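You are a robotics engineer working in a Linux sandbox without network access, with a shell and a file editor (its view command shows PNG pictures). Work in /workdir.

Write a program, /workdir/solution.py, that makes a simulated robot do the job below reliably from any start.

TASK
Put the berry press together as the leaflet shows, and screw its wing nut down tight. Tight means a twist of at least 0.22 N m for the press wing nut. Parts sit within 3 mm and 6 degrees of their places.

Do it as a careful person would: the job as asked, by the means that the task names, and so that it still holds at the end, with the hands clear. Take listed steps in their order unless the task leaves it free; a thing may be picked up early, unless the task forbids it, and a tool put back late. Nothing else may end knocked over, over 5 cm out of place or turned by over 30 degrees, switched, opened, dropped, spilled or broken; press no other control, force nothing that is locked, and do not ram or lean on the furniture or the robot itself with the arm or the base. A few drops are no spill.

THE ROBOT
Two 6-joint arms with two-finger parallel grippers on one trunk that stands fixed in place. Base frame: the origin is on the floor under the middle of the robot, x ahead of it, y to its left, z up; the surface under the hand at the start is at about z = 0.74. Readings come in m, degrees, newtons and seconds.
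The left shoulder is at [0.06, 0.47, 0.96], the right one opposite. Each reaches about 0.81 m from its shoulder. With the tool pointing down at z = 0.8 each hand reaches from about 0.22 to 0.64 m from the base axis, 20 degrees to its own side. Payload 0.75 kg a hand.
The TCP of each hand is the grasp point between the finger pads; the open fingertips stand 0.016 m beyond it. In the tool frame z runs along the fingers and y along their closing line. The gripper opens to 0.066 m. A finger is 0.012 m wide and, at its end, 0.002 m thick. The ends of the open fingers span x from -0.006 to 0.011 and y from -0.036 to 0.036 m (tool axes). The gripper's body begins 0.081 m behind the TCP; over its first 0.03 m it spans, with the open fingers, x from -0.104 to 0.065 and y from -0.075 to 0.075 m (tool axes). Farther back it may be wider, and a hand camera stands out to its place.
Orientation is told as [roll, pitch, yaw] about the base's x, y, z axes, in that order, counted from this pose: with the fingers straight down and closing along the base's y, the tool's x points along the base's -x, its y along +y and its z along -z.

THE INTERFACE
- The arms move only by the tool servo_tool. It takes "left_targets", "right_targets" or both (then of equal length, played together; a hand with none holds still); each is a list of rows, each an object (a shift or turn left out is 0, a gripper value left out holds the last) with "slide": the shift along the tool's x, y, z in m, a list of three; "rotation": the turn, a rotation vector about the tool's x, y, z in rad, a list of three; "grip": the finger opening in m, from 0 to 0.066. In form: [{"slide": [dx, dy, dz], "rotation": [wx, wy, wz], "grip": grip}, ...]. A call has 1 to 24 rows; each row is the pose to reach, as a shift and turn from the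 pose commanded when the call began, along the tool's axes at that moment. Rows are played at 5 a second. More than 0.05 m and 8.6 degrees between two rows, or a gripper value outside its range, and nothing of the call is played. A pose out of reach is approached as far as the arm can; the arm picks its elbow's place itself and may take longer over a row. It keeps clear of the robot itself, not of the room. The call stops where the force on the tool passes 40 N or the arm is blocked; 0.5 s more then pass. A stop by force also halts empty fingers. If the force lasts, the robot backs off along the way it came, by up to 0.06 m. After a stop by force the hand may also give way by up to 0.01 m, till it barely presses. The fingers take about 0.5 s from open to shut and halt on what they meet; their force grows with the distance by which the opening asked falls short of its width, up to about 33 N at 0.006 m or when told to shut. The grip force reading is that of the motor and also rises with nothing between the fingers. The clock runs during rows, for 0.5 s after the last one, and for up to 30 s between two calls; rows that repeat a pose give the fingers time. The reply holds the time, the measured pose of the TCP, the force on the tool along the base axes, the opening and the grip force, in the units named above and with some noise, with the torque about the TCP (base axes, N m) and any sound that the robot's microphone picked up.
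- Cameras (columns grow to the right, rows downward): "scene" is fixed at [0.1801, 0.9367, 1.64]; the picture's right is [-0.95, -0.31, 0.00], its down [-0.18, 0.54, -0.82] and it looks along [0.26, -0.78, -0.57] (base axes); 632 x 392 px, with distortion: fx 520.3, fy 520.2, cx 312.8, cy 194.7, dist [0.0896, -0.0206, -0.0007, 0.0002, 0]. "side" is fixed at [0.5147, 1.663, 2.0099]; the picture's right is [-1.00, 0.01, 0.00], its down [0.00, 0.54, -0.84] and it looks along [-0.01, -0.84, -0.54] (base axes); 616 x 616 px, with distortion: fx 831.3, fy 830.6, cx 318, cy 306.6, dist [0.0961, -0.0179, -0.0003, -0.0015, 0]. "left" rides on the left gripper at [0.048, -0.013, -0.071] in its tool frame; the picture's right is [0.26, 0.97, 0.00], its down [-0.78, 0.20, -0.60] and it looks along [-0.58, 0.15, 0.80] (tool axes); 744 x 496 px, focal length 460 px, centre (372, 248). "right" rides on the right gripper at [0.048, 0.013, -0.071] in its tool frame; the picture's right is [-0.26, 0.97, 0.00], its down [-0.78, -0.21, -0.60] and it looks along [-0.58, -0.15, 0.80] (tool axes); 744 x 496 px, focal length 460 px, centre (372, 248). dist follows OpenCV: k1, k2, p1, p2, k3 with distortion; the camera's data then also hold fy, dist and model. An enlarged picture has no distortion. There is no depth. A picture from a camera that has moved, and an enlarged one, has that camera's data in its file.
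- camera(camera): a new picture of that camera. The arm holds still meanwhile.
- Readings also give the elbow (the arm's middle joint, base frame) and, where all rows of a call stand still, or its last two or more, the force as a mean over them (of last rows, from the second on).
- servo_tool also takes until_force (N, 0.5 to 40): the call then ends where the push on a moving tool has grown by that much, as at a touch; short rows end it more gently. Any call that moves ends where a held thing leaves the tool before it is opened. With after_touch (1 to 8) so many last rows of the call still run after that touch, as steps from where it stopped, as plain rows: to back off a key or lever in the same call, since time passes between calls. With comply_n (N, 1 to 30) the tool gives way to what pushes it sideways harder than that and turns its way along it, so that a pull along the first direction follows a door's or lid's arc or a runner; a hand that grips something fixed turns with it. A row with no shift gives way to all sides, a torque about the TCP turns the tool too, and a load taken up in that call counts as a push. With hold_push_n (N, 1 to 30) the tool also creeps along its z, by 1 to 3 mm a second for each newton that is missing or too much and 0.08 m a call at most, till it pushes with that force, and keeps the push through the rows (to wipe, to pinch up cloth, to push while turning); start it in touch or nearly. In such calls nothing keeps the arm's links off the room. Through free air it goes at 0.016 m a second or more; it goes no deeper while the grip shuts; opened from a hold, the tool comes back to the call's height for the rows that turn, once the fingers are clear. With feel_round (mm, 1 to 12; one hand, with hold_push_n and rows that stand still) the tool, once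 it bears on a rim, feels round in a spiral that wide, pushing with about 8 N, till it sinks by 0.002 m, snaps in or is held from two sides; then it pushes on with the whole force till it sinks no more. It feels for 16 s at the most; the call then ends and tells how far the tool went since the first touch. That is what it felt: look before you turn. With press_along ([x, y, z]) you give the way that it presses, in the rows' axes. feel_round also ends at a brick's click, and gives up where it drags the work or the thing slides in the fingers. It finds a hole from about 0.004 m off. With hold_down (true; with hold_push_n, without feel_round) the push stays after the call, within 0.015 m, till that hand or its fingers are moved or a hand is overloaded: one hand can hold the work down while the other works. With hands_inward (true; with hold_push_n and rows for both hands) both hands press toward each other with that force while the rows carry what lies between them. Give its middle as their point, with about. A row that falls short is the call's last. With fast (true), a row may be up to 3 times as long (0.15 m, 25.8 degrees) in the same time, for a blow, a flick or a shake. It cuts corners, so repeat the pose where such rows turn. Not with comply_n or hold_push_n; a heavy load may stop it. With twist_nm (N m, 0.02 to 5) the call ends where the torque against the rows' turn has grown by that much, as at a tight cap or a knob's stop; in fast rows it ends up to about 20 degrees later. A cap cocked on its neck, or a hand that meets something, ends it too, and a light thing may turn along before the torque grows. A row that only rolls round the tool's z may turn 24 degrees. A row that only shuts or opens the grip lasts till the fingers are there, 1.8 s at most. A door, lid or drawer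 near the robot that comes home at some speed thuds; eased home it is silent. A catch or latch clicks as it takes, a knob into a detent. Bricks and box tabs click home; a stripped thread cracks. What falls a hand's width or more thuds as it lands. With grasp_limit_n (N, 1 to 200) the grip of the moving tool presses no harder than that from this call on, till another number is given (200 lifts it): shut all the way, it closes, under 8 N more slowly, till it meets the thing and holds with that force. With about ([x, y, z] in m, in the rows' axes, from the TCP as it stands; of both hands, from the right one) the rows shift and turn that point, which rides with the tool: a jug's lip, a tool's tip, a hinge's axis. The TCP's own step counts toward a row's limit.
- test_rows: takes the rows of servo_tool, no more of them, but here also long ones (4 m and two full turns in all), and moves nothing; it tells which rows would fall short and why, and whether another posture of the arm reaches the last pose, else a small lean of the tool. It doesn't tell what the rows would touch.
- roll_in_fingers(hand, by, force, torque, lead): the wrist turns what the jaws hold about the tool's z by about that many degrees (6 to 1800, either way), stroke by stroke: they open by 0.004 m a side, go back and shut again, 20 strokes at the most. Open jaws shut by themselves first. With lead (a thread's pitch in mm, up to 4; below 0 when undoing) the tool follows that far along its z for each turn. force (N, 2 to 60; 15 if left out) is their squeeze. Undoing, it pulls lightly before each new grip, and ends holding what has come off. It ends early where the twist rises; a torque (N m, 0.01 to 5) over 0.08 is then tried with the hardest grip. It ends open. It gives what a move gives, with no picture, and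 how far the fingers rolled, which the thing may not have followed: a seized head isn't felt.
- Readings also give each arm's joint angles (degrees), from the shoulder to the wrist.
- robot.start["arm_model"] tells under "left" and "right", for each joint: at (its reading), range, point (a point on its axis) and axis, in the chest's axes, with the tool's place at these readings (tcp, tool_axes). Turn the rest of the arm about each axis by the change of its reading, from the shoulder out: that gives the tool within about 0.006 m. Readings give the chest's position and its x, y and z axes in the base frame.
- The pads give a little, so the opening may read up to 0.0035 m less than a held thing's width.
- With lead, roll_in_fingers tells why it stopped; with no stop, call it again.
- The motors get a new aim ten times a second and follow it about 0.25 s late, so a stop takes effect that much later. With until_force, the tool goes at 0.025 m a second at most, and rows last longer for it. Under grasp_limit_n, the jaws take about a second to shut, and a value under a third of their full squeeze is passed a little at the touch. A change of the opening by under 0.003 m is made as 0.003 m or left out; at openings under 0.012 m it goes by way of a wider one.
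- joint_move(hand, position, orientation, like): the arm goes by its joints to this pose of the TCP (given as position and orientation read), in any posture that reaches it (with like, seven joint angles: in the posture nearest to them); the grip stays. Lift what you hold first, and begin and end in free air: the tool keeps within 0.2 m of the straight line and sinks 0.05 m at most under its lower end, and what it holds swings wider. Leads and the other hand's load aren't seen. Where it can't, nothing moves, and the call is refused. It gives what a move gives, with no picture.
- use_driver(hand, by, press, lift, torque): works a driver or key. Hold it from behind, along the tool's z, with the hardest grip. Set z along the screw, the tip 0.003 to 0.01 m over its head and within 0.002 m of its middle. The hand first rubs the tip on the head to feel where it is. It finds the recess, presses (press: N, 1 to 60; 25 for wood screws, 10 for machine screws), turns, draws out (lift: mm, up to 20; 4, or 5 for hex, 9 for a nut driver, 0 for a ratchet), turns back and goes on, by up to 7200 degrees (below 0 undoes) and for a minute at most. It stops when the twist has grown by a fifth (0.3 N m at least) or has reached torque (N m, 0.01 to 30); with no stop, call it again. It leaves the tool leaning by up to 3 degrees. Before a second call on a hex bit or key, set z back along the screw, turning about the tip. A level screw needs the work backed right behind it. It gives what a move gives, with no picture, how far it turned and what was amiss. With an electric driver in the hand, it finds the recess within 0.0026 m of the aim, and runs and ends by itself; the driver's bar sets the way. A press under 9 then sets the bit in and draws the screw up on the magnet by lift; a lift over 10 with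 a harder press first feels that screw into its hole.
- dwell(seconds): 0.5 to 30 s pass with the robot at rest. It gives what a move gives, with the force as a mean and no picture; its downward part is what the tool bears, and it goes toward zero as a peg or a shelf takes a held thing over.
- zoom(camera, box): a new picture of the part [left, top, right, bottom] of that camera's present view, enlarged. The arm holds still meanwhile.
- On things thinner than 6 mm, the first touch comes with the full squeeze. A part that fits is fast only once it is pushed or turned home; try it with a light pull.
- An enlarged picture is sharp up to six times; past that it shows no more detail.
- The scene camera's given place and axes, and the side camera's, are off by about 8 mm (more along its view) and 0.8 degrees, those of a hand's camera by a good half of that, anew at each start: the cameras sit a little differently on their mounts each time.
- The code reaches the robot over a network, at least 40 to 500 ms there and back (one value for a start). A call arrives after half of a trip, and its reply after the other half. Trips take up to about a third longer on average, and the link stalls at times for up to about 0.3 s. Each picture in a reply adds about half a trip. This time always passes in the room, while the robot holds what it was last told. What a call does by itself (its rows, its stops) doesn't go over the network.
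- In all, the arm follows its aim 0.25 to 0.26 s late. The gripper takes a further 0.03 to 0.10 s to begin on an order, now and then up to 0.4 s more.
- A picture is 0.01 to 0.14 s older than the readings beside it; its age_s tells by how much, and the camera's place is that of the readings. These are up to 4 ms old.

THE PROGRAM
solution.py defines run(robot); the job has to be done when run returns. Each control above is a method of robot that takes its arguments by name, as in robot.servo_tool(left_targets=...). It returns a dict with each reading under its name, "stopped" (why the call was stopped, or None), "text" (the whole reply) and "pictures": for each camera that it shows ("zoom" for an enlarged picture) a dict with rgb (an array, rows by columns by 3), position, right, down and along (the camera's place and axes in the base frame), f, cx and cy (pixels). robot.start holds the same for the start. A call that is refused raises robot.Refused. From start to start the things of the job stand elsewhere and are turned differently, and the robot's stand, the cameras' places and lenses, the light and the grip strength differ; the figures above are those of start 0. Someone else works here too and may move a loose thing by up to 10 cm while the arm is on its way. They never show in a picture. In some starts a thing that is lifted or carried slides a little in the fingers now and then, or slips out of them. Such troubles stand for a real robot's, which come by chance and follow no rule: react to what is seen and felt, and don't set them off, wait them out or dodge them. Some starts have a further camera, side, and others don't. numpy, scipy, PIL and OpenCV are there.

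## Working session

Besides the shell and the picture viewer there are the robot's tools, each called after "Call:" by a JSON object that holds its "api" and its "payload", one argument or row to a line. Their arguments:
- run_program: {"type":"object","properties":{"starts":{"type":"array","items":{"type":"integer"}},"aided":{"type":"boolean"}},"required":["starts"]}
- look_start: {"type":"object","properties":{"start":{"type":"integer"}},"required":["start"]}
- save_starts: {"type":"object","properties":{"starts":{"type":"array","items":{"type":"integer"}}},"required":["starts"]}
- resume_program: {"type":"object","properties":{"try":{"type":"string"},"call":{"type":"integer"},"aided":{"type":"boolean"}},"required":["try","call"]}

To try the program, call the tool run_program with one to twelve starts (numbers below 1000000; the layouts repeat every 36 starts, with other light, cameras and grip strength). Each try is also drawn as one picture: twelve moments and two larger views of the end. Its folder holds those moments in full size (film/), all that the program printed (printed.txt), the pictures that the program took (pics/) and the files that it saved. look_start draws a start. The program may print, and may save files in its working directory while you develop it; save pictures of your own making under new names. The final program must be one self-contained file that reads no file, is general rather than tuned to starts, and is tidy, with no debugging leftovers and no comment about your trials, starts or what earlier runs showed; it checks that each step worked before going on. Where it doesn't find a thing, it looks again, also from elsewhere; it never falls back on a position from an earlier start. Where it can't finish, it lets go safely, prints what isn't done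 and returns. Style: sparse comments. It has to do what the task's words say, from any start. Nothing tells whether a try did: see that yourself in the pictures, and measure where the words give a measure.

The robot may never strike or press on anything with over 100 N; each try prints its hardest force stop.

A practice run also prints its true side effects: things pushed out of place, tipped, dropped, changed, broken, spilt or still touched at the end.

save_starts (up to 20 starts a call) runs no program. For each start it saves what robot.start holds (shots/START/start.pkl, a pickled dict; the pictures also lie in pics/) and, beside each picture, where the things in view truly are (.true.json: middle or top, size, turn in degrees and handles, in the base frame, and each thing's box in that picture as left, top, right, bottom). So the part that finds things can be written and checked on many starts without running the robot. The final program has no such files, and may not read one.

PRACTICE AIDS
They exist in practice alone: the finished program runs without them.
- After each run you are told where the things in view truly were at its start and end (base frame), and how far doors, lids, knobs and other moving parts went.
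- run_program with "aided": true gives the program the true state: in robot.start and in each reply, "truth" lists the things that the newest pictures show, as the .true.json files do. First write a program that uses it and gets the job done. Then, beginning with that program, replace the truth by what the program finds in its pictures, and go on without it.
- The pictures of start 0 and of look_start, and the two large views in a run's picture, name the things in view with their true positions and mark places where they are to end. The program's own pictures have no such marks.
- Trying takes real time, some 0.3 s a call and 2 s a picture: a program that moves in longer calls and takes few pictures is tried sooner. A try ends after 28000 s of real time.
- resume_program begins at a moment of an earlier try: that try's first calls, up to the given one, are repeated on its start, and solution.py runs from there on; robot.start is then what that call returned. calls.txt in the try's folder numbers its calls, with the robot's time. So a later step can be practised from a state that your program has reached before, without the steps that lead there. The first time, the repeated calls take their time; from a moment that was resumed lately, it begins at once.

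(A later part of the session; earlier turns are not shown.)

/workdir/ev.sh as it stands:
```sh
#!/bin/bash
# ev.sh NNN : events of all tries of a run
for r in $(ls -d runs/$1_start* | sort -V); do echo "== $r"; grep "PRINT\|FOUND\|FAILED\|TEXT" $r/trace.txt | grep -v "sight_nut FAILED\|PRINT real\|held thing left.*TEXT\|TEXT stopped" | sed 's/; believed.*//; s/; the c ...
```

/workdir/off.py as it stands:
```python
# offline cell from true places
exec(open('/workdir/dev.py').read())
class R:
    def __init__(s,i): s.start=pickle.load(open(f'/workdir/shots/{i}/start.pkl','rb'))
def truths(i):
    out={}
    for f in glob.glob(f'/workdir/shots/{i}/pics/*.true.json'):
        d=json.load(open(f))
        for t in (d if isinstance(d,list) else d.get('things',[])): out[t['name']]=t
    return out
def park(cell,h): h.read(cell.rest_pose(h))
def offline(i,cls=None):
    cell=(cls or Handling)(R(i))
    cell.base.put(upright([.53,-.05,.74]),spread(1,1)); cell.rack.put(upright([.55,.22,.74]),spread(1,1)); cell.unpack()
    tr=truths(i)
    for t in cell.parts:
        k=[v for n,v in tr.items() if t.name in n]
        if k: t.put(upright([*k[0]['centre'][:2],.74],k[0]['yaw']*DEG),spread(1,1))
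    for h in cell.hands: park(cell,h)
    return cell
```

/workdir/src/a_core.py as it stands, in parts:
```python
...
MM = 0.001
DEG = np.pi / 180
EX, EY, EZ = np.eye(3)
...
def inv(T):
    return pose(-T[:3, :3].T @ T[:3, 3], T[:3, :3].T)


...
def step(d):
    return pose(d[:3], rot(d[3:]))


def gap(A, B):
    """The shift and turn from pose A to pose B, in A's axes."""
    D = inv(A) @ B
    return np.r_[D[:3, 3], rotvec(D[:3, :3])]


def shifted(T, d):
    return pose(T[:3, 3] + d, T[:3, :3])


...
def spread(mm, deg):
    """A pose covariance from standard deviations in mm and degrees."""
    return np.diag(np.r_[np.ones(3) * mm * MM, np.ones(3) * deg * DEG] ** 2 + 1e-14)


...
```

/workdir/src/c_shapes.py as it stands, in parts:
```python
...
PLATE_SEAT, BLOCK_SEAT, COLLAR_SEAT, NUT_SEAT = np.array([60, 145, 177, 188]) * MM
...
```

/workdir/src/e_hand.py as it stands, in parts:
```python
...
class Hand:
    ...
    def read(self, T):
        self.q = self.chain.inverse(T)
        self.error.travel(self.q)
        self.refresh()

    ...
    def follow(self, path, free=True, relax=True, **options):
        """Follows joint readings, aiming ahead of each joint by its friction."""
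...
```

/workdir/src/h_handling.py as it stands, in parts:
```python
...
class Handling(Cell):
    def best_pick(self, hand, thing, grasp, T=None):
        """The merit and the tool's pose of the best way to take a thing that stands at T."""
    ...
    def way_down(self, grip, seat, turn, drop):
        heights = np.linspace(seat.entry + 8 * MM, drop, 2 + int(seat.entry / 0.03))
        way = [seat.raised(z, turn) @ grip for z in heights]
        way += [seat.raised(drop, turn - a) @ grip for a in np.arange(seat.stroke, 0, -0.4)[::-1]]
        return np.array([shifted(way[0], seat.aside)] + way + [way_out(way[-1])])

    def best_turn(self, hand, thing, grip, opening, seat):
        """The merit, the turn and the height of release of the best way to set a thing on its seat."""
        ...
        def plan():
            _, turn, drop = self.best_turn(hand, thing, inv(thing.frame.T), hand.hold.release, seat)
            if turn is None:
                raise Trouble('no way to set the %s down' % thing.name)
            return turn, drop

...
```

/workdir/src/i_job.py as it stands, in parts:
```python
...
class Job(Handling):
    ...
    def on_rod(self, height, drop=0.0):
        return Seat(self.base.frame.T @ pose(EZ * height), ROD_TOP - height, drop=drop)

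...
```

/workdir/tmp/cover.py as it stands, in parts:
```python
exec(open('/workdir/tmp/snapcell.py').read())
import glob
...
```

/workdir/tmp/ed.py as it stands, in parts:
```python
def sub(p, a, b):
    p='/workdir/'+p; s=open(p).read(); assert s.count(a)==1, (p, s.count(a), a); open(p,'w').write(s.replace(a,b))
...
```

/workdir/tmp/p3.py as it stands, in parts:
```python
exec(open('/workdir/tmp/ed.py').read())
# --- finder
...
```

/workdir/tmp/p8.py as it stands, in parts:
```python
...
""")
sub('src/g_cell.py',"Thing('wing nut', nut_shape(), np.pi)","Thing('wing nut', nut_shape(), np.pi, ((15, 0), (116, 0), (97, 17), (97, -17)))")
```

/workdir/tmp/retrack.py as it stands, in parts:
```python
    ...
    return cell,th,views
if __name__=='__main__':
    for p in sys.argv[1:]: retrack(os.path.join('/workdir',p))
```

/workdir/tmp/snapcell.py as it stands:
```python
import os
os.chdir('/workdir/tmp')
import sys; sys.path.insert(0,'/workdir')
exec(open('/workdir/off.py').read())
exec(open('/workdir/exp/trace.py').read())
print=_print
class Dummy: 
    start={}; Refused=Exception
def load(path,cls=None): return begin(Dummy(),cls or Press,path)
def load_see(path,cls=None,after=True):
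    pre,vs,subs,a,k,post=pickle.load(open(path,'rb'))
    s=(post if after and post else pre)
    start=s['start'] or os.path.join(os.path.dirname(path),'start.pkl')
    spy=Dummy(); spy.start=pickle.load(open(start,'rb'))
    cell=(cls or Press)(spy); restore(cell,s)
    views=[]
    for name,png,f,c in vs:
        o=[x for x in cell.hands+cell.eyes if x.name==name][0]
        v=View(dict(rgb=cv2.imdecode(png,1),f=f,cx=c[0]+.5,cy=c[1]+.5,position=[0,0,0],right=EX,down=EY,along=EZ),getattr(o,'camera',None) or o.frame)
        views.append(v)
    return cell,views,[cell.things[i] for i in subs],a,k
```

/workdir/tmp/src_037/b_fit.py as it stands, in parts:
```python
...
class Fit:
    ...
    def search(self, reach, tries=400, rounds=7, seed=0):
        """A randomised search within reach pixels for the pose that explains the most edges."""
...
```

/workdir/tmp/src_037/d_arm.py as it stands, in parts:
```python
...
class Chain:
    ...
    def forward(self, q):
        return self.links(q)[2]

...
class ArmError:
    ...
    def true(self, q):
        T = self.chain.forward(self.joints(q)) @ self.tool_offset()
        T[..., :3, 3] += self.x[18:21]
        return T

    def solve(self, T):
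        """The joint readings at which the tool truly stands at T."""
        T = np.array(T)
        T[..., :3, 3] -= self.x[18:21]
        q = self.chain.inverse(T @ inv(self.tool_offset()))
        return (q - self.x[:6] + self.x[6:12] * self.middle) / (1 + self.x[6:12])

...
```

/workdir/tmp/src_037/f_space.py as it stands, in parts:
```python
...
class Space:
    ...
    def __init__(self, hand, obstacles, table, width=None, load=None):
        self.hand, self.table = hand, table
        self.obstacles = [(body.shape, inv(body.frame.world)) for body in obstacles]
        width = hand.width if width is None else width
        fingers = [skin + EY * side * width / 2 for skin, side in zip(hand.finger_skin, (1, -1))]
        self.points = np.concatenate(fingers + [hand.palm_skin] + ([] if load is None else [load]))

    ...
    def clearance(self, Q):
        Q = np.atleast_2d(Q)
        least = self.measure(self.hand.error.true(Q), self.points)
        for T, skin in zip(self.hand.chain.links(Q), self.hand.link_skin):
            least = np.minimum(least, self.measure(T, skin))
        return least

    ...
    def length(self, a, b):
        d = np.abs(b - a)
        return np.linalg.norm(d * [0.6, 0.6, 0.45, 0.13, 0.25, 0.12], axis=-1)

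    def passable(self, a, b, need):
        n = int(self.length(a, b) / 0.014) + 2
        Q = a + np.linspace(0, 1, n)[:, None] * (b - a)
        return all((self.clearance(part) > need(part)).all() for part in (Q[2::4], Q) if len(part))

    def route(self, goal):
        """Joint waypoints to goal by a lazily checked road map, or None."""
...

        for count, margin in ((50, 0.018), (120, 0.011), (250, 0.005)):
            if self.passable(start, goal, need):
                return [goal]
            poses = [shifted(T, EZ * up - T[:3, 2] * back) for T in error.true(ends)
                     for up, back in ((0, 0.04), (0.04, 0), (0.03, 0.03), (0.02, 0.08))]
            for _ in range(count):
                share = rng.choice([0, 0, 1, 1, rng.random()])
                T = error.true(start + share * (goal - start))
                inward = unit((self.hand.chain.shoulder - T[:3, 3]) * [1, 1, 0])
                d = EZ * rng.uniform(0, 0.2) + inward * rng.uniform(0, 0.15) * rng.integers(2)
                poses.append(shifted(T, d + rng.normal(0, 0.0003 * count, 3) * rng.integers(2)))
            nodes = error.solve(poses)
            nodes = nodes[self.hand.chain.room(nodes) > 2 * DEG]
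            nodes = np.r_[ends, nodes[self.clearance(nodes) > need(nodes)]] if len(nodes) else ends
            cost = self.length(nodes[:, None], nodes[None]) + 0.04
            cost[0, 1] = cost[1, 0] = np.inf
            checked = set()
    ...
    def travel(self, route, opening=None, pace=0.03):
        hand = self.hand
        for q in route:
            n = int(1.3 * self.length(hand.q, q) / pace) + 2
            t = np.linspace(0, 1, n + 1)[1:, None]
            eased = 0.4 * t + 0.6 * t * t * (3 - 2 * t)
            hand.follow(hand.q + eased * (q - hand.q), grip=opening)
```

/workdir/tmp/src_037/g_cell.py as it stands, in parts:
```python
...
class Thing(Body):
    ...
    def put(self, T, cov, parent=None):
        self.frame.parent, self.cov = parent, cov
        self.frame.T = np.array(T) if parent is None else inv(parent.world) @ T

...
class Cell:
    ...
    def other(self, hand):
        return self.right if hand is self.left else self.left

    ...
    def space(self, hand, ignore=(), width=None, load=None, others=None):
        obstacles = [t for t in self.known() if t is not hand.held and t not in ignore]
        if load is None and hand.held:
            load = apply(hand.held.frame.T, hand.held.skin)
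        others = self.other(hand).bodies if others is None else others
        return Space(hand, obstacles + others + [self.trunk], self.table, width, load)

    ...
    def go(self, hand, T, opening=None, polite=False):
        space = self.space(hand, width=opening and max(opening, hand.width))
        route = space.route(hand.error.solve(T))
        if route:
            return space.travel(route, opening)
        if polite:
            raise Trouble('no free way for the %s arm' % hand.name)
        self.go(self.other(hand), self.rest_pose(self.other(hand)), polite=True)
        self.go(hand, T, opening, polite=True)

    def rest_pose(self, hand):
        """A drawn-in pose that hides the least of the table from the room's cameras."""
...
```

```bash
cd /workdir; ./ev.sh 040 | grep -v "still FAILED\|check_place FAILED" | cut -c1-140; for s in 240 247 248; do echo == $s; grep -n -m1 -B7 -A8 "out of the right" runs/040_start$s/trace.txt | sed 's/ [a-z][a-z]\/[^ ]*:[^ ]*//g; s/ri\/g//g' | cut -c1-250; done
```

```text
== runs/040_start233
[1194 2163s] PRINT DONE xyz [ -0.1   0.  188.1] yaw 62.1 tilt 0.4 TRUE [  0.   0. 206.] yaw -118.0 tilt 0
start yaw -9.4 [1185 2152s] STROKE r t35 a110 pried 9.1 Mz -0.50 .  187.9] yaw 68.3 t
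== runs/040_start236
[640 1140s] PRINT the pressing plate is not where it was
[657 1195s] FOUND pressing plate xyz [ -26.  -284.5    0.4] yaw 0.2 tilt 0.1 TRUE [ -26. -283.   43.] yaw -80.0 tilt 0
[1210 2233s] PRINT DONE xyz [ -0.1   0.1 188.1] yaw 62.7 tilt 0.3 TRUE [  0.   0. 206.] yaw 63.0 tilt 0
start yaw -10.1 [1201 2222s] STROKE r t40 a110 pried 9.7 Mz -0.37  188.] yaw 70.4 tilt
== runs/040_start240
[691 1222s] PRINT out of the right arm's reach
[1226 2227s] PRINT DONE xyz [ -0.1   0.  188.1] yaw 59.5 tilt 0.5 TRUE [  0.   0. 206.] yaw -121.0 tilt 0
start yaw -9.7 [1217 2216s] STROKE r t40 a105 pried 10.3 Mz -0.40 .  187.9] yaw 67.4 
== runs/040_start241
[708 1304s] PRINT the pressing block is not where it was
[729 1378s] FOUND pressing block xyz [ 175.5 -365.    -1.3] yaw -0.8 tilt 0.2 TRUE [ 175. -365.   16.] yaw -88.0 tilt 0
[1213 2310s] PRINT DONE xyz [ -0.1   0.1 188. ] yaw 59.2 tilt 0.5 TRUE [  0.   0. 206.] yaw -121.0 tilt 0
start yaw -10.6 [1204 2298s] STROKE r t45 a110 pried 9.2 Mz -0.31 .  187.9] yaw 66.2 t
== runs/040_start242
[1252 2260s] PRINT DONE xyz [ -0.    0.  188.2] yaw 59.6 tilt 0.1 TRUE [  0.   0. 206.] yaw -120.0 tilt 0
start yaw -8.9 [1243 2249s] STROKE r t45 a110 pried 9.5 Mz -0.37 .  187.9] yaw 66.4 t
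== runs/040_start243
[1183 2270s] PRINT DONE xyz [ -0.    0.1 188.1] yaw 59.7 tilt 0.3 TRUE [  0.   0. 206.] yaw -121.0 tilt 0
start yaw -9.9 [1174 2258s] STROKE r t40 a110 pried 8.2 Mz -0.54 .  187.9] yaw 66.5 t
== runs/040_start244
[762 1376s] PRINT the thrust collar is not where it was
[782 1440s] FOUND thrust collar xyz [  47.3 -432.9   -0.1] yaw 0.5 tilt 0.7 TRUE [  48. -432.    5.] yaw -96.0 tilt 0
[1227 2358s] PRINT DONE xyz [ -0.2   0.  188.1] yaw 58.8 tilt 0.5 TRUE [  0.   0. 206.] yaw -121.0 tilt 0
start yaw -9.8 [1218 2347s] STROKE r t45 a110 pried 8.6 Mz -0.56 .  187.9] yaw 64.4 t
== runs/040_start245
[1234 2469s] PRINT DONE xyz [ -0.1   0.  188.1] yaw 66.7 tilt 0.5 TRUE [  0.   0. 206.] yaw -113.0 tilt 0
start yaw -0.0 [1225 2457s] STROKE r t40 a110 pried 10.4 Mz -0.48 .  187.9] yaw 73.6 
== runs/040_start246
[638 1360s] PRINT the pressing plate is not where it was
[655 1417s] FOUND pressing plate xyz [ -52.4 -387.7   -0.4] yaw -0.2 tilt 0.1 TRUE [ -52. -387.   43.] yaw -125.0 tilt 0
[1221 2623s] PRINT DONE xyz [ -0.1   0.  188. ] yaw 70.8 tilt 0.4 TRUE [  0.   0. 206.] yaw -109.0 tilt 0
start yaw 0.6 [1212 2610s] STROKE r t45 a115 pried 7.0 Mz -0.47 .  187.9] yaw 76.9 t
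== runs/040_start247
[702 1296s] PRINT out of the right arm's reach
[706 1301s] PRINT no way to set the pressing plate down
[1324 2473s] PRINT DONE xyz [ -0.  -0. 188.] yaw 77.8 tilt 0.4 TRUE [  0.   0. 206.] yaw -102.0 tilt 0
start yaw 10.2 [1315 2462s] STROKE r t40 a110 pried 9.9 Mz -0.40  188.] yaw 85.5 tilt
== runs/040_start248
[690 1379s] PRINT out of the right arm's reach
[694 1387s] PRINT no way to set the pressing plate down
[1290 2566s] PRINT DONE xyz [ -0.    0.  188.1] yaw 84.2 tilt 0.3 TRUE [  0.   0. 206.] yaw -96.0 tilt 0
start yaw 10.0 [1281 2554s] STROKE r t45 a115 pried 10.1 Mz -0.25  188.] yaw 87.1 til
== runs/040_start249
[1192 2169s] PRINT DONE xyz [ -0.1  -0.  188. ] yaw 76.2 tilt 0.4 TRUE [  0.   0. 206.] yaw 76.0 tilt 0
start yaw 10.1 [1183 2158s] STROKE r t45 a110 pried 9.9 Mz -0.33  188.] yaw 83.5 tilt
== 240
202-[671 1179s] SNAP 11 call 671
203-[671 1179s] plan pressing plate right tilt 38 direct 5.7s
204-[675 1194s] see#111 check_place > right(0.4 -0.4 -0.4 | 0.1 -0.1 -0.0) pressing plate(-0.7 -0.7 0.2 | 0.2 -0.0 0.0)  0.6s
205-[677 1197s] see#112 check_place > right(-0.1 0.1 -0.2 | -0.0 -0.0 -0.0) pressing plate(-0.1 0.2 0.0 | -0.1 -0.1 -0.0)  0.5s
206-[679 1200s] see#113 check_place > right(0.3 -0.1 -0.1 | 0.0 -0.0 -0.0) pressing plate(-0.3 0.1 0.0 | -0.0 -0.1 -0.0)  1.1s
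207-[683 1206s] grip right 0 -> 29.0 27.7 q [ -11.   40.   95.   52.   53. -114.]
208-[691 1222s] see#114 watch > left(1.1 -0.1 -0.2 | -0.1 0.1 0.1) right(0.1 -0.1 0.4 | 0.0 0.1 0.0) side(-0.0 -0.1 0.0 | -0.0 -0.0 -0.0) pressing plate(11.5 0.9 0.8 | 0.6 -9.0 -0.0) EV [270] pick 0 ERR -0.4 -0.3 1.2 yaw 0.0 tilt 9.0/9 3.3s
209:[691 1222s] PRINT out of the right arm's reach
210-[701 1240s] see#115 watch > left(0.5 0.8 -0.5 | -0.0 0.1 -0.0) right(-0.2 0.4 0.3 | 0.1 0.1 -0.0) side(0.0 0.0 -0.0 | -0.0 0.0 0.0) pressing plate(0.0 0.0 0.0 | -0.0 0.1 0.0) EV [323] pick 0 ERR -0.0 -0.1 0.8 yaw 0.0 tilt 0.3/0 3.0s
211-[705 1243s] see#116 watch > left(0.6 0.5 -0.4 | 0.0 0.0 0.0) right(0.1 -0.1 -0.3 | 0.2 0.0 0.0) side(0.1 0.0 -0.1 | -0.0 -0.0 0.0) pressing plate(-0.1 -0.1 -0.1 | -0.0 0.0 -0.0) EV [319] pick 0 ERR -0.4 0.0 0.9 yaw 0.0 tilt 0.4/0 3.2s
212-[709 1245s] see#117 watch > left(0.8 0.3 -0.2 | 0.0 -0.0 0.0) right(0.3 -0.1 -0.1 | 0.1 0.1 -0.0) side(0.0 -0.0 -0.0 | -0.0 -0.0 0.0) pressing plate(-0.1 0.0 0.1 | 0.0 -0.0 -0.0) EV [328] pick 0 ERR 0.2 0.1 1.1 yaw 0.0 tilt 0.2/0 3.1s
213-[735 1282s]    lower to 12: (1.7 2.3 13.0 | 0.5 -3.3 60.8) F [5.7 6.7 0.5] w 28.4 load 6.4
214-[737 1284s] grip right 42 -> 41.4 0.1 q [ 38.  52.  54.  17.  46. -30.]
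215-[741 1287s] see#118 sits > left(-0.1 -0.1 0.1 | 0.0 0.0 -0.0) right(-0.4 -0.2 0.6 | -0.1 0.1 0.1) side(0.0 -0.1 -0.1 | -0.0 -0.0 0.0) pressing plate(1.2 0.1 0.6 | -0.1 -0.1 -0.0)  1.2s
216-[741 1287s] SITS True pressing plate xyz [ 1.2  0.1 60.6] yaw -0.0 tilt 0.1 TRUE [  1.   0. 102.] yaw -119.0 tilt 0; believed [  1.1   0.1 103.1]
217-[741 1287s] SNAP 12 call 741
== 247
199-[682 1251s] SNAP 11 call 682
200-[682 1251s] plan pressing plate right tilt 38 direct 4.9s
201-[686 1265s] see#108 check_place > right(0.9 -0.4 0.2 | 0.0 -0.1 0.0) pressing plate(-0.3 0.0 0.2 | 0.2 -0.1 0.0)  0.3s
202-[688 1268s] see#109 check_place > right(0.5 -0.1 -0.4 | 0.0 0.0 -0.0) pressing plate(-0.2 0.1 -0.1 | -0.0 -0.1 -0.0)  0.3s
203-[690 1271s] see#110 check_place > right(0.3 -0.1 -0.2 | 0.0 -0.0 -0.0) pressing plate(-0.3 -0.1 -0.1 | -0.0 -0.1 0.0)  0.5s
204-[694 1277s] grip right 0 -> 29.4 31.0 q [ -12.   37.  101.   51.   56. -123.]
205-[702 1296s] see#111 watch > left(0.8 -0.1 -0.8 | 0.1 0.0 -0.0) right(-0.8 -0.2 0.5 | 0.1 0.1 0.0) scene(0.1 0.1 0.1 | 0.0 -0.0 0.0) pressing plate(22.9 -0.1 2.4 | -0.1 -18.6 0.1) EV [-71, 279] pick 1 ERR -0.8 0.0 0.6 yaw 0.0 tilt 18.9/19 4.1s
206:[702 1296s] PRINT out of the right arm's reach
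207-[706 1301s] PRINT no way to set the pressing plate down
208-[716 1316s] see#112 watch > left(0.3 0.3 -0.1 | 0.1 0.0 -0.1) right(-0.6 -0.7 0.1 | 0.0 0.0 0.1) scene(-0.0 -0.0 -0.1 | 0.0 -0.0 -0.0) pressing plate(-0.0 0.0 0.0 | -0.0 -0.0 -0.0) EV [245] pick 0 ERR -0.4 0.4 0.2 yaw 0.0 tilt 0.3/0 3.5s
209-[720 1319s] see#113 watch > left(0.3 0.2 -0.0 | 0.1 0.0 -0.1) right(-0.4 -0.5 -0.0 | 0.0 -0.0 0.0) scene(-0.0 -0.0 -0.0 | -0.0 0.0 -0.0) pressing plate(-0.0 -0.0 0.1 | 0.0 0.0 -0.0) EV [237] pick 0 ERR -0.3 0.4 0.1 yaw 0.0 tilt 0.2/0 2.9s
210-[727 1328s]    lower to 0: (-0.3 -0.4 1.0 | -0.3 0.4 -160.2) F [-5.9 -1.6  0.6] w 28.3 load 5.8
211-[729 1330s] grip right 42 -> 41.3 0.1 q [ 16.  36.  95. -23.  55. 113.]
212-[730 1333s] plan pressing plate right tilt 38 direct 4.6s
213-[733 1344s] see#114 check_place > right(0.5 -0.1 0.4 | 0.0 -0.1 0.0) pressing plate(1.6 -0.3 0.2 | 0.1 0.2 -0.0)  0.7s
214-[735 1347s] see#115 check_place > right(0.5 -0.0 -0.4 | -0.0 0.0 -0.0) pressing plate(-0.0 0.0 -0.1 | -0.0 -0.1 -0.0)  0.6s
== 248
201-[671 1331s] SNAP 11 call 671
202-[671 1331s] plan pressing plate right tilt 38 direct 5.3s
203-[675 1347s] see#110 check_place > right(0.2 -0.5 -0.1 | 0.1 -0.0 -0.0) pressing plate(0.1 -0.7 0.1 | 0.2 -0.0 0.0)  0.5s
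204-[677 1350s] see#111 check_place > right(0.2 0.0 -0.1 | -0.1 0.0 -0.1) pressing plate(-0.2 0.1 0.1 | -0.1 -0.1 -0.0)  0.5s
205-[679 1354s] see#112 check_place > right(0.2 -0.0 -0.3 | -0.0 -0.0 -0.0) pressing plate(-0.4 0.0 -0.0 | -0.0 -0.1 -0.0)  0.6s
206-[682 1359s] grip right 0 -> 29.4 20.4 q [ -14.   37.  101.   49.   54. -127.]
207-[690 1379s] see#113 watch > left(0.9 -0.4 -0.5 | 0.1 0.1 -0.1) right(-0.3 -0.3 0.7 | 0.1 0.1 0.0) scene(0.1 -0.1 -0.0 | -0.0 -0.0 0.0) pressing plate(30.8 0.8 5.1 | 0.6 -24.6 -0.1) EV [-81, -72, -83, 16, 285] pick 4 ERR -0.3 -0.3 0.9 yaw 0.0 tilt
208:[690 1379s] PRINT out of the right arm's reach
209-[694 1387s] PRINT no way to set the pressing plate down
210-[704 1405s] see#114 watch > left(0.9 0.1 -0.3 | 0.2 0.2 0.0) right(-1.0 0.0 0.8 | 0.1 -0.1 -0.1) scene(0.1 0.0 -0.1 | 0.0 -0.0 -0.0) pressing plate(0.0 -0.0 -0.1 | -0.0 -0.0 -0.0) EV [295] pick 0 ERR -0.6 0.3 0.6 yaw 0.0 tilt 0.0/0 4.5s
211-[708 1408s] see#115 watch > left(0.8 0.0 -0.2 | 0.1 0.1 -0.0) right(-0.0 -0.3 -0.2 | 0.3 0.0 -0.1) scene(-0.0 -0.1 -0.1 | -0.0 0.0 0.0) pressing plate(-0.1 -0.0 0.1 | 0.0 0.0 -0.0) EV [294] pick 0 ERR -0.5 0.1 -0.0 yaw 0.0 tilt 0.2/0 3.8s
212-[716 1420s]    lower to 0: (0.5 -0.9 0.3 | 0.4 -0.2 40.1) F [-8.1  1.2  0.2] w 28.3 load 5.5
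213-[718 1423s] grip right 42 -> 41.4 0.0 q [  -1.   37.   91.   14.   58. -129.]
214-[719 1426s] plan pressing plate right tilt 38 direct 3.9s
215-[721 1432s] see#116 check_place > right(0.1 -0.2 -0.3 | 0.0 -0.0 -0.0) pressing plate(-1.4 -2.1 0.1 | -0.1 -0.2 -0.0)  0.3s
216-[723 1435s] see#117 check_place > right(0.2 0.1 -0.1 | -0.0 -0.0 -0.1) pressing plate(-0.3 0.1 0.1 | -0.0 -0.1 -0.0)  0.4s
```

```bash
cd /workdir; cat > tmp/swing.py <<'EOF'
exec(open('/workdir/tmp/snapcell.py').read())
import glob,re
def carry(c,thing,seat):
    hand,grasp,goal=Job.plan(c,thing,seat)
    at=c.best_pick(hand,thing,grasp)[1]
    hand.read(hand.chain.forward(hand.error.solve(shifted(at,EZ*.035)))); hand.width=grasp.width
    thing.put(hand.tool.T@inv(grasp.T),spread(1,1),hand.tool); hand.held=thing; hand.hold=grasp
    o=c.other(hand); o.read(c.rest_pose(o))
    _,turn,drop=c.best_turn(hand,thing,grasp.T,grasp.release,goal)
    way=c.way_down(grasp.T,goal,turn,drop)
    t0=_time.time()
    r=c.space(hand).route(hand.error.solve(shifted(way[0],EZ*8*MM)))
    dt=_time.time()-t0
    Q=np.concatenate([np.linspace(a,b,20) for a,b in zip([hand.q]+r,r)])
    up=(hand.error.true(Q)[:,2,:3])@np.array(thing.frame.T[:3,:3])   # world z in thing axes
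    return np.round(hand.q/DEG),len(r),np.degrees(np.arcsin(up[:,0])),np.degrees(np.arcsin(up[:,1])),dt
if __name__=='__main__':
  for p in sorted(glob.glob('/workdir/runs/0[34][790]_start*/snap_11.pkl')):
    if not re.search('037|039|040',p): continue
    c=load(p)
    tr=open(p.replace('snap_11.pkl','trace.txt')).read()
    m=re.search(r'watch[^\n]*pressing plate\(([^|]*)\| ([^)]*)\)',tr)
    q,n,a,b,dt=carry(c,c.plate,c.on_rod(PLATE_SEAT,12*MM))
    print(p[14:26],q,n,'swing %.0f..%.0f side %.0f..%.0f'%(a.min(),a.max(),b.min(),b.max()),'seen',m.group(2),'%.1fs'%dt,flush=True)
EOF
time python3 tmp/swing.py
```

```text
037_start131 [ 24.  28. 108. -41.  63. 126.] 2 swing -7..0 side -1..1 seen 0.2 -0.0 0.0 0.2s
037_start132 [ -10.   36.   94.   49.   55. -108.] 2 swing -21..-0 side -5..6 seen 0.5 -7.0 -0.0 0.1s
037_start133 [ -15.   28.  106.   46.   58. -123.] 2 swing -25..0 side -7..8 seen 0.0 -4.3 0.0 0.1s
037_start134 [ -19.   22.  117.   49.   57. -130.] 2 swing -26..0 side -8..8 seen 1.2 -0.9 -0.0 0.1s
037_start135 [ 22.  33.  99. -46.  58. 120.] 2 swing -4..0 side -1..0 seen -0.2 -0.1 0.0 0.1s
037_start136 [ 21.  37.  92. -48.  55. 108.] 2 swing -2..0 side -1..0 seen 0.2 -0.0 -0.0 0.2s
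037_start137 [ -16.   33.  100.   40.   62. -124.] 2 swing -26..0 side -8..8 seen -0.1 -0.0 -0.0 0.1s
037_start138 [ 24.  28. 108. -39.  61. 129.] 2 swing -7..0 side -1..1 seen 0.0 -0.1 -0.0 0.1s
037_start139 [ -12.   33.   99.   47.   60. -118.] 2 swing -24..0 side -7..7 seen 1.0 -14.9 -0.2 0.1s
037_start140 [ -13.   33.   99.   45.   58. -122.] 2 swing -25..0 side -7..8 seen 0.4 -22.5 0.0 0.1s
037_start142 [ 26.  30. 105. -45.  62. 120.] 2 swing -5..0 side -1..1 seen 0.0 0.2 -0.0 0.2s
037_start143 [ 27.  27. 109. -41.  60. 126.] 3 swing -6..0 side -1..1 seen 0.2 -2.0 -0.0 0.2s
039_start228 [ -12.   33.   99.   44.   55. -119.] 2 swing -22..0 side -6..7 seen -0.3 -0.6 0.0 0.1s
039_start229 [ 21.  31. 103. -47.  57. 119.] 2 swing -4..0 side -1..0 seen 0.2 -1.6 -0.0 0.1s
039_start230 [ -18.   32.  100.   45.   61. -123.] 2 swing -26..-0 side -8..8 seen 0.1 -0.0 -0.0 0.1s
039_start231 [ 23.  29. 105. -38.  62. 127.] 2 swing -7..-0 side -1..1 seen 0.2 -0.0 -0.0 0.1s
039_start232 [ 23.  33.  99. -45.  59. 121.] 2 swing -5..0 side -1..0 seen -0.1 -0.1 -0.0 0.2s
039_start233 [ -13.   37.   92.   48.   54. -110.] 2 swing -22..0 side -6..7 seen 0.1 -7.9 0.0 0.1s
039_start234 [ -12.   30.  104.   41.   60. -123.] 2 swing -25..0 side -7..8 seen 0.6 -0.5 -0.0 0.1s
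039_start235 [ -17.   23.  116.   51.   55. -126.] 2 swing -25..0 side -7..8 seen 0.5 -1.2 -0.0 0.2s
039_start236 [  -7.   38.   90.   44.   56. -113.] 3 swing -20..0 side -5..6 seen -0.1 0.0 -0.0 0.2s
039_start237 [ -11.   32.  100.   48.   58. -121.] 2 swing -24..0 side -7..7 seen 0.1 -0.0 -0.0 0.1s
039_start238 [ -14.   29.  106.   44.   61. -124.] 2 swing -25..0 side -7..8 seen -0.2 -1.8 0.0 0.1s
039_start239 [ 24.  28. 108. -41.  63. 126.] 2 swing -7..0 side -1..1 seen 0.1 -0.1 -0.0 0.2s
040_start233 [ -13.   37.   92.   48.   54. -110.] 2 swing -22..0 side -6..7 seen -0.1 -8.9 0.0 0.1s
040_start236 [  -7.   38.   90.   44.   56. -113.] 3 swing -20..0 side -5..6 seen 0.4 -0.8 -0.0 0.2s
040_start240 [ -10.   36.   94.   50.   55. -108.] 3 swing -21..0 side -5..7 seen 0.6 -9.0 -0.0 0.2s
040_start241 [ -15.   31.  102.   42.   63. -126.] 2 swing -28..0 side -9..9 seen 0.1 -0.2 0.0 0.1s
040_start242 [ -20.   22.  117.   50.   56. -129.] 2 swing -26..0 side -8..8 seen 0.5 -9.1 -0.0 0.1s
040_start243 [ 21.  33.  99. -45.  58. 120.] 2 swing -4..-0 side -1..0 seen -0.1 -0.0 -0.0 0.1s
040_start244 [ 21.  37.  92. -48.  55. 108.] 2 swing -2..-0 side -1..0 seen 0.5 -0.4 0.0 0.1s
040_start245 [ -16.   33.  100.   41.   61. -124.] 2 swing -26..0 side -7..8 seen 0.2 -0.9 -0.0 0.1s
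040_start246 [ 24.  25. 112. -43.  56. 126.] 2 swing -5..0 side -1..0 seen -0.1 -0.0 -0.0 0.1s
040_start247 [ -12.   33.   99.   47.   60. -117.] 2 swing -24..0 side -7..7 seen -0.1 -18.6 0.1 0.1s
040_start248 [ -13.   32.  100.   46.   58. -122.] 2 swing -25..0 side -7..8 seen 0.6 -24.6 -0.1 0.1s
040_start249 [ 25.  30. 105. -45.  58. 124.] 2 swing -5..0 side -1..1 seen -0.1 -0.0 -0.0 0.1s
real	1m25.333s
user	2m37.112s
sys	0m0.156s
```

```bash
cd /workdir; python3 - <<'EOF'
exec(open('tmp/ed.py').read())
sub('src/f_space.py','''        self.hand, self.table = hand, table
''','''        self.hand, self.table, self.level = hand, table, False
''')
sub('src/f_space.py','''    def passable(self, a, b, need):
        n = int(self.length(a, b) / 0.014) + 2
        Q = a + np.linspace(0, 1, n)[:, None] * (b - a)
        return all(''','''    def leg(self, a, b, shares):
        """Joints between a and b: on a straight line, or such that the tool moves straight and keeps its load level."""
        if not self.level:
            return a + np.outer(shares, b - a)
        A, B = self.hand.error.true(np.array([a, b]))
        return self.hand.error.solve([A @ step(d) for d in np.outer(shares, gap(A, B))])

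    def passable(self, a, b, need):
        Q = self.leg(a, b, np.linspace(0, 1, int(self.length(a, b) / 0.014) + 2))
        room = self.hand.chain.room(Q)
        if room.min() < min(room[0], room[-1], 2 * DEG) - DEG or np.abs(np.diff(Q, axis=0)).max() > 0.3:
            return False
        return all(''')
sub('src/f_space.py','''                T = error.true(start + share * (goal - start))
''','''                T = error.true(self.leg(start, goal, [share])[0])
''')
sub('src/f_space.py','''            t = np.linspace(0, 1, n + 1)[1:, None]
            eased = 0.4 * t + 0.6 * t * t * (3 - 2 * t)
            hand.follow(hand.q + eased * (q - hand.q), grip=opening)
''','''            t = np.linspace(0, 1, n + 1)[1:]
            hand.follow(self.leg(hand.q, q, 0.4 * t + 0.6 * t * t * (3 - 2 * t)), grip=opening)
''')
sub('src/g_cell.py','''        route = space.route(hand.error.solve(T))
        if route:
            return space.travel(route, opening)
''','''        for space.level in (True, False) if hand.held is self.plate else (False,):
            route = space.route(hand.error.solve(T))
            if route:
                return space.travel(route, opening)
''')
EOF
python3 - <<'EOF'
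s=open('/workdir/tmp/swing.py').read()
s=s.replace("r=c.space(hand).route(","sp=c.space(hand); sp.level=True; r=sp.route(").replace("Q=np.concatenate([np.linspace(a,b,20) for","Q=np.concatenate([sp.leg(a,b,np.linspace(0,1,20)) for").replace("dt=_time.time()-t0","dt=_time.time()-t0\n    if r is None: return np.round(hand.q/DEG),None,np.zeros(1),np.zeros(1),dt")
s=s.replace("return np.round(hand.q/DEG),len(r),","return np.round(hand.q/DEG),(len(r),int(hand.chain.room(Q).min()/DEG),round(sp.length(Q[1:],Q[:-1]).sum()/sum(sp.length(a,b) for a,b in zip([hand.q]+r,r)),2),int(sp.clearance(Q).min()/MM)),")
open('/workdir/tmp/swing.py','w').write(s)
EOF
time python3 tmp/swing.py | sed 's/np.float64//' | cut -c1-130
```

```text
037_start131 [ 24.  28. 108. -41.  63. 126.] (2, 20, (1.11), 25) swing 0..0 side -0..0 seen 0.2 -0.0 0.0 0.1s
037_start132 [ -10.   36.   94.   49.   55. -108.] (2, 19, (1.29), 30) swing -0..-0 side -0..0 seen 0.5 -7.0 -0.0 0.1s
037_start133 [ -15.   28.  106.   46.   58. -123.] (2, 20, (1.26), 30) swing -0..0 side 0..0 seen 0.0 -4.3 0.0 0.1s
037_start134 [ -19.   22.  117.   49.   57. -130.] (2, 22, (1.23), 30) swing -0..0 side -0..0 seen 1.2 -0.9 -0.0 0.1s
037_start135 [ 22.  33.  99. -46.  58. 120.] (2, 20, (1.14), 30) swing 0..0 side -0..0 seen -0.2 -0.1 0.0 0.1s
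037_start136 [ 21.  37.  92. -48.  55. 108.] (2, 19, (1.15), 30) swing -0..-0 side -0..-0 seen 0.2 -0.0 -0.0 0.1s
037_start137 [ -16.   33.  100.   40.   62. -124.] (2, 18, (1.29), 30) swing -0..0 side -0..0 seen -0.1 -0.0 -0.0 0.1s
037_start138 [ 24.  28. 108. -39.  61. 129.] (2, 22, (1.12), 25) swing 0..0 side -0..-0 seen 0.0 -0.1 -0.0 0.1s
037_start139 [ -12.   33.   99.   47.   60. -118.] (2, 16, (1.27), 30) swing -0..0 side 0..0 seen 1.0 -14.9 -0.2 0.1s
037_start140 [ -13.   33.   99.   45.   58. -122.] (2, 20, (1.28), 30) swing -0..0 side -0..0 seen 0.4 -22.5 0.0 0.1s
037_start142 [ 26.  30. 105. -45.  62. 120.] (2, 16, (1.1), 20) swing -0..0 side 0..0 seen 0.0 0.2 -0.0 0.1s
037_start143 [ 27.  27. 109. -41.  60. 126.] (2, 21, (1.09), 20) swing -0..0 side -0..0 seen 0.2 -2.0 -0.0 0.1s
039_start228 [ -12.   33.   99.   44.   55. -119.] (2, 16, (1.28), 30) swing -0..0 side -0..0 seen -0.3 -0.6 0.0 0.1s
039_start229 [ 21.  31. 103. -47.  57. 119.] (2, 19, (1.13), 23) swing -0..0 side -0..0 seen 0.2 -1.6 -0.0 0.1s
039_start230 [ -18.   32.  100.   45.   61. -123.] (2, 20, (1.29), 30) swing -0..-0 side -0..0 seen 0.1 -0.0 -0.0 0.1s
039_start231 [ 23.  29. 105. -38.  62. 127.] (2, 23, (1.12), 21) swing -0..-0 side -0..0 seen 0.2 -0.0 -0.0 0.1s
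039_start232 [ 23.  33.  99. -45.  59. 121.] (2, 20, (1.13), 18) swing 0..0 side -0..0 seen -0.1 -0.1 -0.0 0.1s
039_start233 [ -13.   37.   92.   48.   54. -110.] (2, 19, (1.3), 30) swing -0..0 side -0..0 seen 0.1 -7.9 0.0 0.1s
039_start234 [ -12.   30.  104.   41.   60. -123.] (2, 16, (1.26), 30) swing -0..0 side -0..0 seen 0.6 -0.5 -0.0 0.1s
039_start235 [ -17.   23.  116.   51.   55. -126.] (2, 21, (1.23), 30) swing -0..0 side 0..0 seen 0.5 -1.2 -0.0 0.1s
039_start236 [  -7.   38.   90.   44.   56. -113.] (2, 17, (1.3), 29) swing 0..0 side -0..0 seen -0.1 0.0 -0.0 0.1s
039_start237 [ -11.   32.  100.   48.   58. -121.] (2, 18, (1.26), 30) swing -0..0 side -0..0 seen 0.1 -0.0 -0.0 0.1s
039_start238 [ -14.   29.  106.   44.   61. -124.] (2, 14, (1.26), 30) swing -0..0 side -0..-0 seen -0.2 -1.8 0.0 0.1s
039_start239 [ 24.  28. 108. -41.  63. 126.] (2, 19, (1.11), 25) swing -0..0 side -0..0 seen 0.1 -0.1 -0.0 0.1s
040_start233 [ -13.   37.   92.   48.   54. -110.] (2, 19, (1.3), 30) swing -0..0 side -0..0 seen -0.1 -8.9 0.0 0.1s
040_start236 [  -7.   38.   90.   44.   56. -113.] (2, 17, (1.3), 29) swing 0..0 side -0..0 seen 0.4 -0.8 -0.0 0.1s
040_start240 [ -10.   36.   94.   50.   55. -108.] (2, 19, (1.29), 30) swing -0..0 side -0..-0 seen 0.6 -9.0 -0.0 0.1s
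040_start241 [ -15.   31.  102.   42.   63. -126.] (2, 21, (1.28), 30) swing -0..0 side -0..-0 seen 0.1 -0.2 0.0 0.1s
040_start242 [ -20.   22.  117.   50.   56. -129.] (2, 23, (1.24), 30) swing -0..0 side -0..-0 seen 0.5 -9.1 -0.0 0.1s
040_start243 [ 21.  33.  99. -45.  58. 120.] (2, 20, (1.14), 19) swing -0..-0 side -0..-0 seen -0.1 -0.0 -0.0 0.1s
040_start244 [ 21.  37.  92. -48.  55. 108.] (2, 19, (1.15), 30) swing -0..-0 side -0..0 seen 0.5 -0.4 0.0 0.1s
040_start245 [ -16.   33.  100.   41.   61. -124.] (2, 18, (1.29), 30) swing -0..0 side 0..0 seen 0.2 -0.9 -0.0 0.1s
040_start246 [ 24.  25. 112. -43.  56. 126.] (2, 22, (1.1), 24) swing 0..0 side -0..0 seen -0.1 -0.0 -0.0 0.1s
040_start247 [ -12.   33.   99.   47.   60. -117.] (2, 16, (1.27), 30) swing -0..0 side -0..0 seen -0.1 -18.6 0.1 0.1s
040_start248 [ -13.   32.  100.   46.   58. -122.] (2, 20, (1.28), 30) swing 0..0 side 0..0 seen 0.6 -24.6 -0.1 0.1s
040_start249 [ 25.  30. 105. -45.  58. 124.] (2, 21, (1.11), 30) swing 0..0 side 0..0 seen -0.1 -0.0 -0.0 0.1s
real	1m29.674s
user	2m45.583s
sys	0m0.154s
```

```bash
cd /workdir; grep "LEAN\|hoop\|lower to" runs/040_start247/trace.txt | sed 's/ [a-z][a-z]\/[^ ]*:[^ ]*//g' | awk '/LEAN/{f=1} f' | head -24 | cut -c1-230; cat > tmp/staves.py <<'EOF'
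import pickle,glob,sys,numpy as np
def offs(truth):
    out={}
    for t in truth:
        if 'stave' in t['name']:
            c=np.array(t['centre'][:2])-[.53,-.05]
            if abs(np.hypot(*c)-.056)<.01:
                k=int(round((np.degrees(np.arctan2(c[1],c[0]))-20)/40))%9; a=np.radians(20+40*k)
                out[20+40*k]=(round((c@[np.cos(a),np.sin(a)]-.056)*1000,1),t['tilt'])
    return out
for p in sorted(glob.glob(sys.argv[1]+'/see*.pkl'))[-int(sys.argv[2]):]:
    d=pickle.load(open(p,'rb'))
    print(p[-10:],d[0]['calls'],[d[0]['things'][i][0] for i in d[2]],offs(d[4]).get(220), [(t['centre'],t['tilt']) for t in d[4] if 'hoop' in t['name']])
EOF
python3 tmp/staves.py runs/040_start247 26
```

```text
[636 1151s] LEAN 0.2 ERR -0.2 0.1 -0.1 yaw -1.7 tilt 0.2/0
[636 1151s] LEAN 0.1 ERR 0.3 0.1 -0.2 yaw 0.5 tilt 0.1/0
[636 1151s] LEAN 0.1 ERR 0.0 0.1 -0.2 yaw -0.5 tilt 0.1/0
[636 1151s] LEAN 0.2 ERR -0.2 -0.3 -0.0 yaw 0.4 tilt 0.2/0
[636 1151s] LEAN 0.1 ERR -0.1 0.3 0.0 yaw 0.1 tilt 0.1/0
[636 1151s] LEAN 0.1 ERR -0.4 -0.0 0.7 yaw -1.0 tilt 0.1/0
[636 1151s] LEAN 0.1 ERR -0.5 0.6 0.2 yaw 0.1 tilt 0.1/0
[636 1151s] LEAN 0.4 ERR -0.3 0.2 -0.1 yaw 0.2 tilt 0.4/0
[636 1151s] LEAN 0.1 ERR -0.4 0.4 0.4 yaw 1.6 tilt 0.1/0
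[636 1151s] plan basket hoop right tilt 20 direct 0.4s
[639 1168s] see#102 check_place ri/ hoop:0.79(514) > right(1.3 -0.2 -0.6 | 0.1 -0.1 -0.1) basket hoop(-1.1 -0.1 0.4 | -0.1 -0.1 -0.0)  0.4s
[642 1178s] see#103 check_place ri/ hoop:0.80(294) > right(-0.1 0.6 0.1 | -0.0 -0.0 0.0) basket hoop(0.5 -0.0 -0.0 | 0.0 -0.0 -1.3)  0.2s
[644 1181s] see#104 check_place ri/ hoop:0.81(181) > right(0.1 -0.2 0.1 | -0.0 0.0 0.0) basket hoop(0.4 -0.3 0.1 | 0.0 -0.1 0.6)  0.2s
[657 1218s] see#105 watch le/ hoop:0.74(466) ri/ hoop:0.82(106) sc/ hoop:0.67(217) > left(0.6 0.3 0.1 | 0.1 0.1 -0.1) right(-0.2 0.1 0.2 | 0.1 -0.1 -0.0) scene(0.0 -0.1 -0.1 | -0.0 -0.0 0.0) basket hoop(0.1 0.6 -1.5 | -0.1 -0.5 -0
[661 1224s] see#106 watch le/ hoop:0.75(455) ri/ hoop:0.72(102) sc/ hoop:0.69(221) > left(0.4 0.2 0.1 | 0.0 0.1 -0.1) right(-0.4 -0.4 -0.1 | 0.0 -0.1 0.0) scene(0.0 -0.1 -0.0 | -0.0 -0.0 0.0) basket hoop(0.0 0.1 -0.0 | -0.0 -0.0 0
[676 1245s]    lower to 0: (1.3 -1.9 1.6 | 1.4 -1.5 -179.7) F [8.  7.9 3.3] w 5.6 load 2.7
[682 1251s] see#107 sits le/ hoop:0.71(433) ri/ hoop:0.80(248) sc/ hoop:0.75(216) > left(-0.0 -0.1 -0.2 | -0.0 -0.0 -0.0) right(-0.1 0.1 0.0 | 0.0 -0.0 0.0) scene(-0.0 -0.0 -0.0 | -0.0 -0.0 0.0) basket hoop(-1.7 2.2 0.3 | -0.1 -0.
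[682 1251s] SITS True basket hoop xyz [  2.2   1.7 134.5] yaw -89.5 tilt 0.2 TRUE [  2.   2. 153.] yaw 91.0 tilt 0; believed [  2.2   1.7 152.3]
[727 1328s]    lower to 0: (-0.3 -0.4 1.0 | -0.3 0.4 -160.2) F [-5.9 -1.6  0.6] w 28.3 load 5.8
[781 1418s]    lower to 12: (1.5 2.2 11.0 | 1.8 -2.2 11.3) F [ 6.1  7.  -0.5] w 29.6 load 6.0
[825 1484s]    lower to 0: (0.5 0.2 -0.2 | 0.4 -0.6 70.1) F [3.9 2.2 4.2] w 47.5 load 0.4
[866 1547s]    lower to 0: (0.3 1.1 0.5 | -0.0 0.0 10.2) F [-7.4 -8.3  1.7] w 36.1 load 0.9
[949 1739s]    lower to 0: (0.1 0.1 -0.2 | -0.0 -0.5 100.4) F [5.4 2.6 6.7] w 25.1 load 0.4
see070.pkl 414 ['stave'] None [([0.419, -0.259, 0.758], 0)]
see071.pkl 418 ['stave'] (np.float64(-0.0), 0) [([0.419, -0.259, 0.758], 0)]
see076.pkl 460 ['stave'] (np.float64(0.1), 0) [([0.419, -0.259, 0.758], 0)]
see077.pkl 464 ['stave'] (np.float64(0.1), 0) [([0.419, -0.259, 0.758], 0)]
see082.pkl 496 ['stave'] (np.float64(0.1), 0) [([0.419, -0.259, 0.758], 0)]
see083.pkl 500 ['stave'] (np.float64(0.1), 0) [([0.419, -0.259, 0.758], 0)]
see087.pkl 528 ['stave'] (np.float64(0.1), 0) [([0.419, -0.259, 0.758], 0)]
see088.pkl 532 ['stave'] (np.float64(0.1), 0) [([0.419, -0.259, 0.758], 0)]
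see093.pkl 573 ['stave'] (np.float64(0.1), 0) [([0.419, -0.259, 0.758], 0)]
see094.pkl 577 ['stave'] (np.float64(0.1), 0) [([0.419, -0.259, 0.758], 0)]
see098.pkl 607 ['stave'] (np.float64(0.1), 0) [([0.419, -0.259, 0.758], 0)]
see099.pkl 611 ['stave'] (np.float64(0.1), 0) [([0.419, -0.259, 0.758], 0)]
see105.pkl 654 ['basket hoop'] (np.float64(0.1), 0) [([0.531, -0.051, 0.923], 1)]
see106.pkl 658 ['basket hoop'] (np.float64(0.1), 0) [([0.53, -0.051, 0.916], 0)]
see111.pkl 699 ['pressing plate'] (np.float64(-2.7), 2) [([0.532, -0.048, 0.893], 0)]
see112.pkl 713 ['pressing plate'] (np.float64(-2.7), 2) [([0.532, -0.048, 0.893], 0)]
see113.pkl 717 ['pressing plate'] (np.float64(-2.7), 2) [([0.532, -0.048, 0.893], 0)]
see117.pkl 745 ['pressing plate'] (np.float64(-2.7), 2) [([0.532, -0.048, 0.893], 0)]
see118.pkl 749 ['pressing plate'] (np.float64(-2.7), 2) [([0.532, -0.048, 0.893], 0)]
see123.pkl 803 ['pressing block'] (np.float64(-2.7), 2) [([0.532, -0.049, 0.893], 0)]
see124.pkl 807 ['pressing block'] (np.float64(-2.7), 2) [([0.532, -0.049, 0.893], 0)]
see129.pkl 848 ['thrust collar'] (np.float64(-2.7), 2) [([0.532, -0.049, 0.893], 0)]
see130.pkl 852 ['thrust collar'] (np.float64(-2.7), 2) [([0.532, -0.049, 0.893], 0)]
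see144.pkl 934 ['wing nut'] (np.float64(-2.7), 2) [([0.532, -0.049, 0.893], 0)]
see145.pkl 938 ['wing nut'] (np.float64(-2.7), 2) [([0.532, -0.049, 0.893], 0)]
see146.pkl 949 ['wing nut'] (np.float64(-2.7), 2) [([0.532, -0.049, 0.893], 0)]
```

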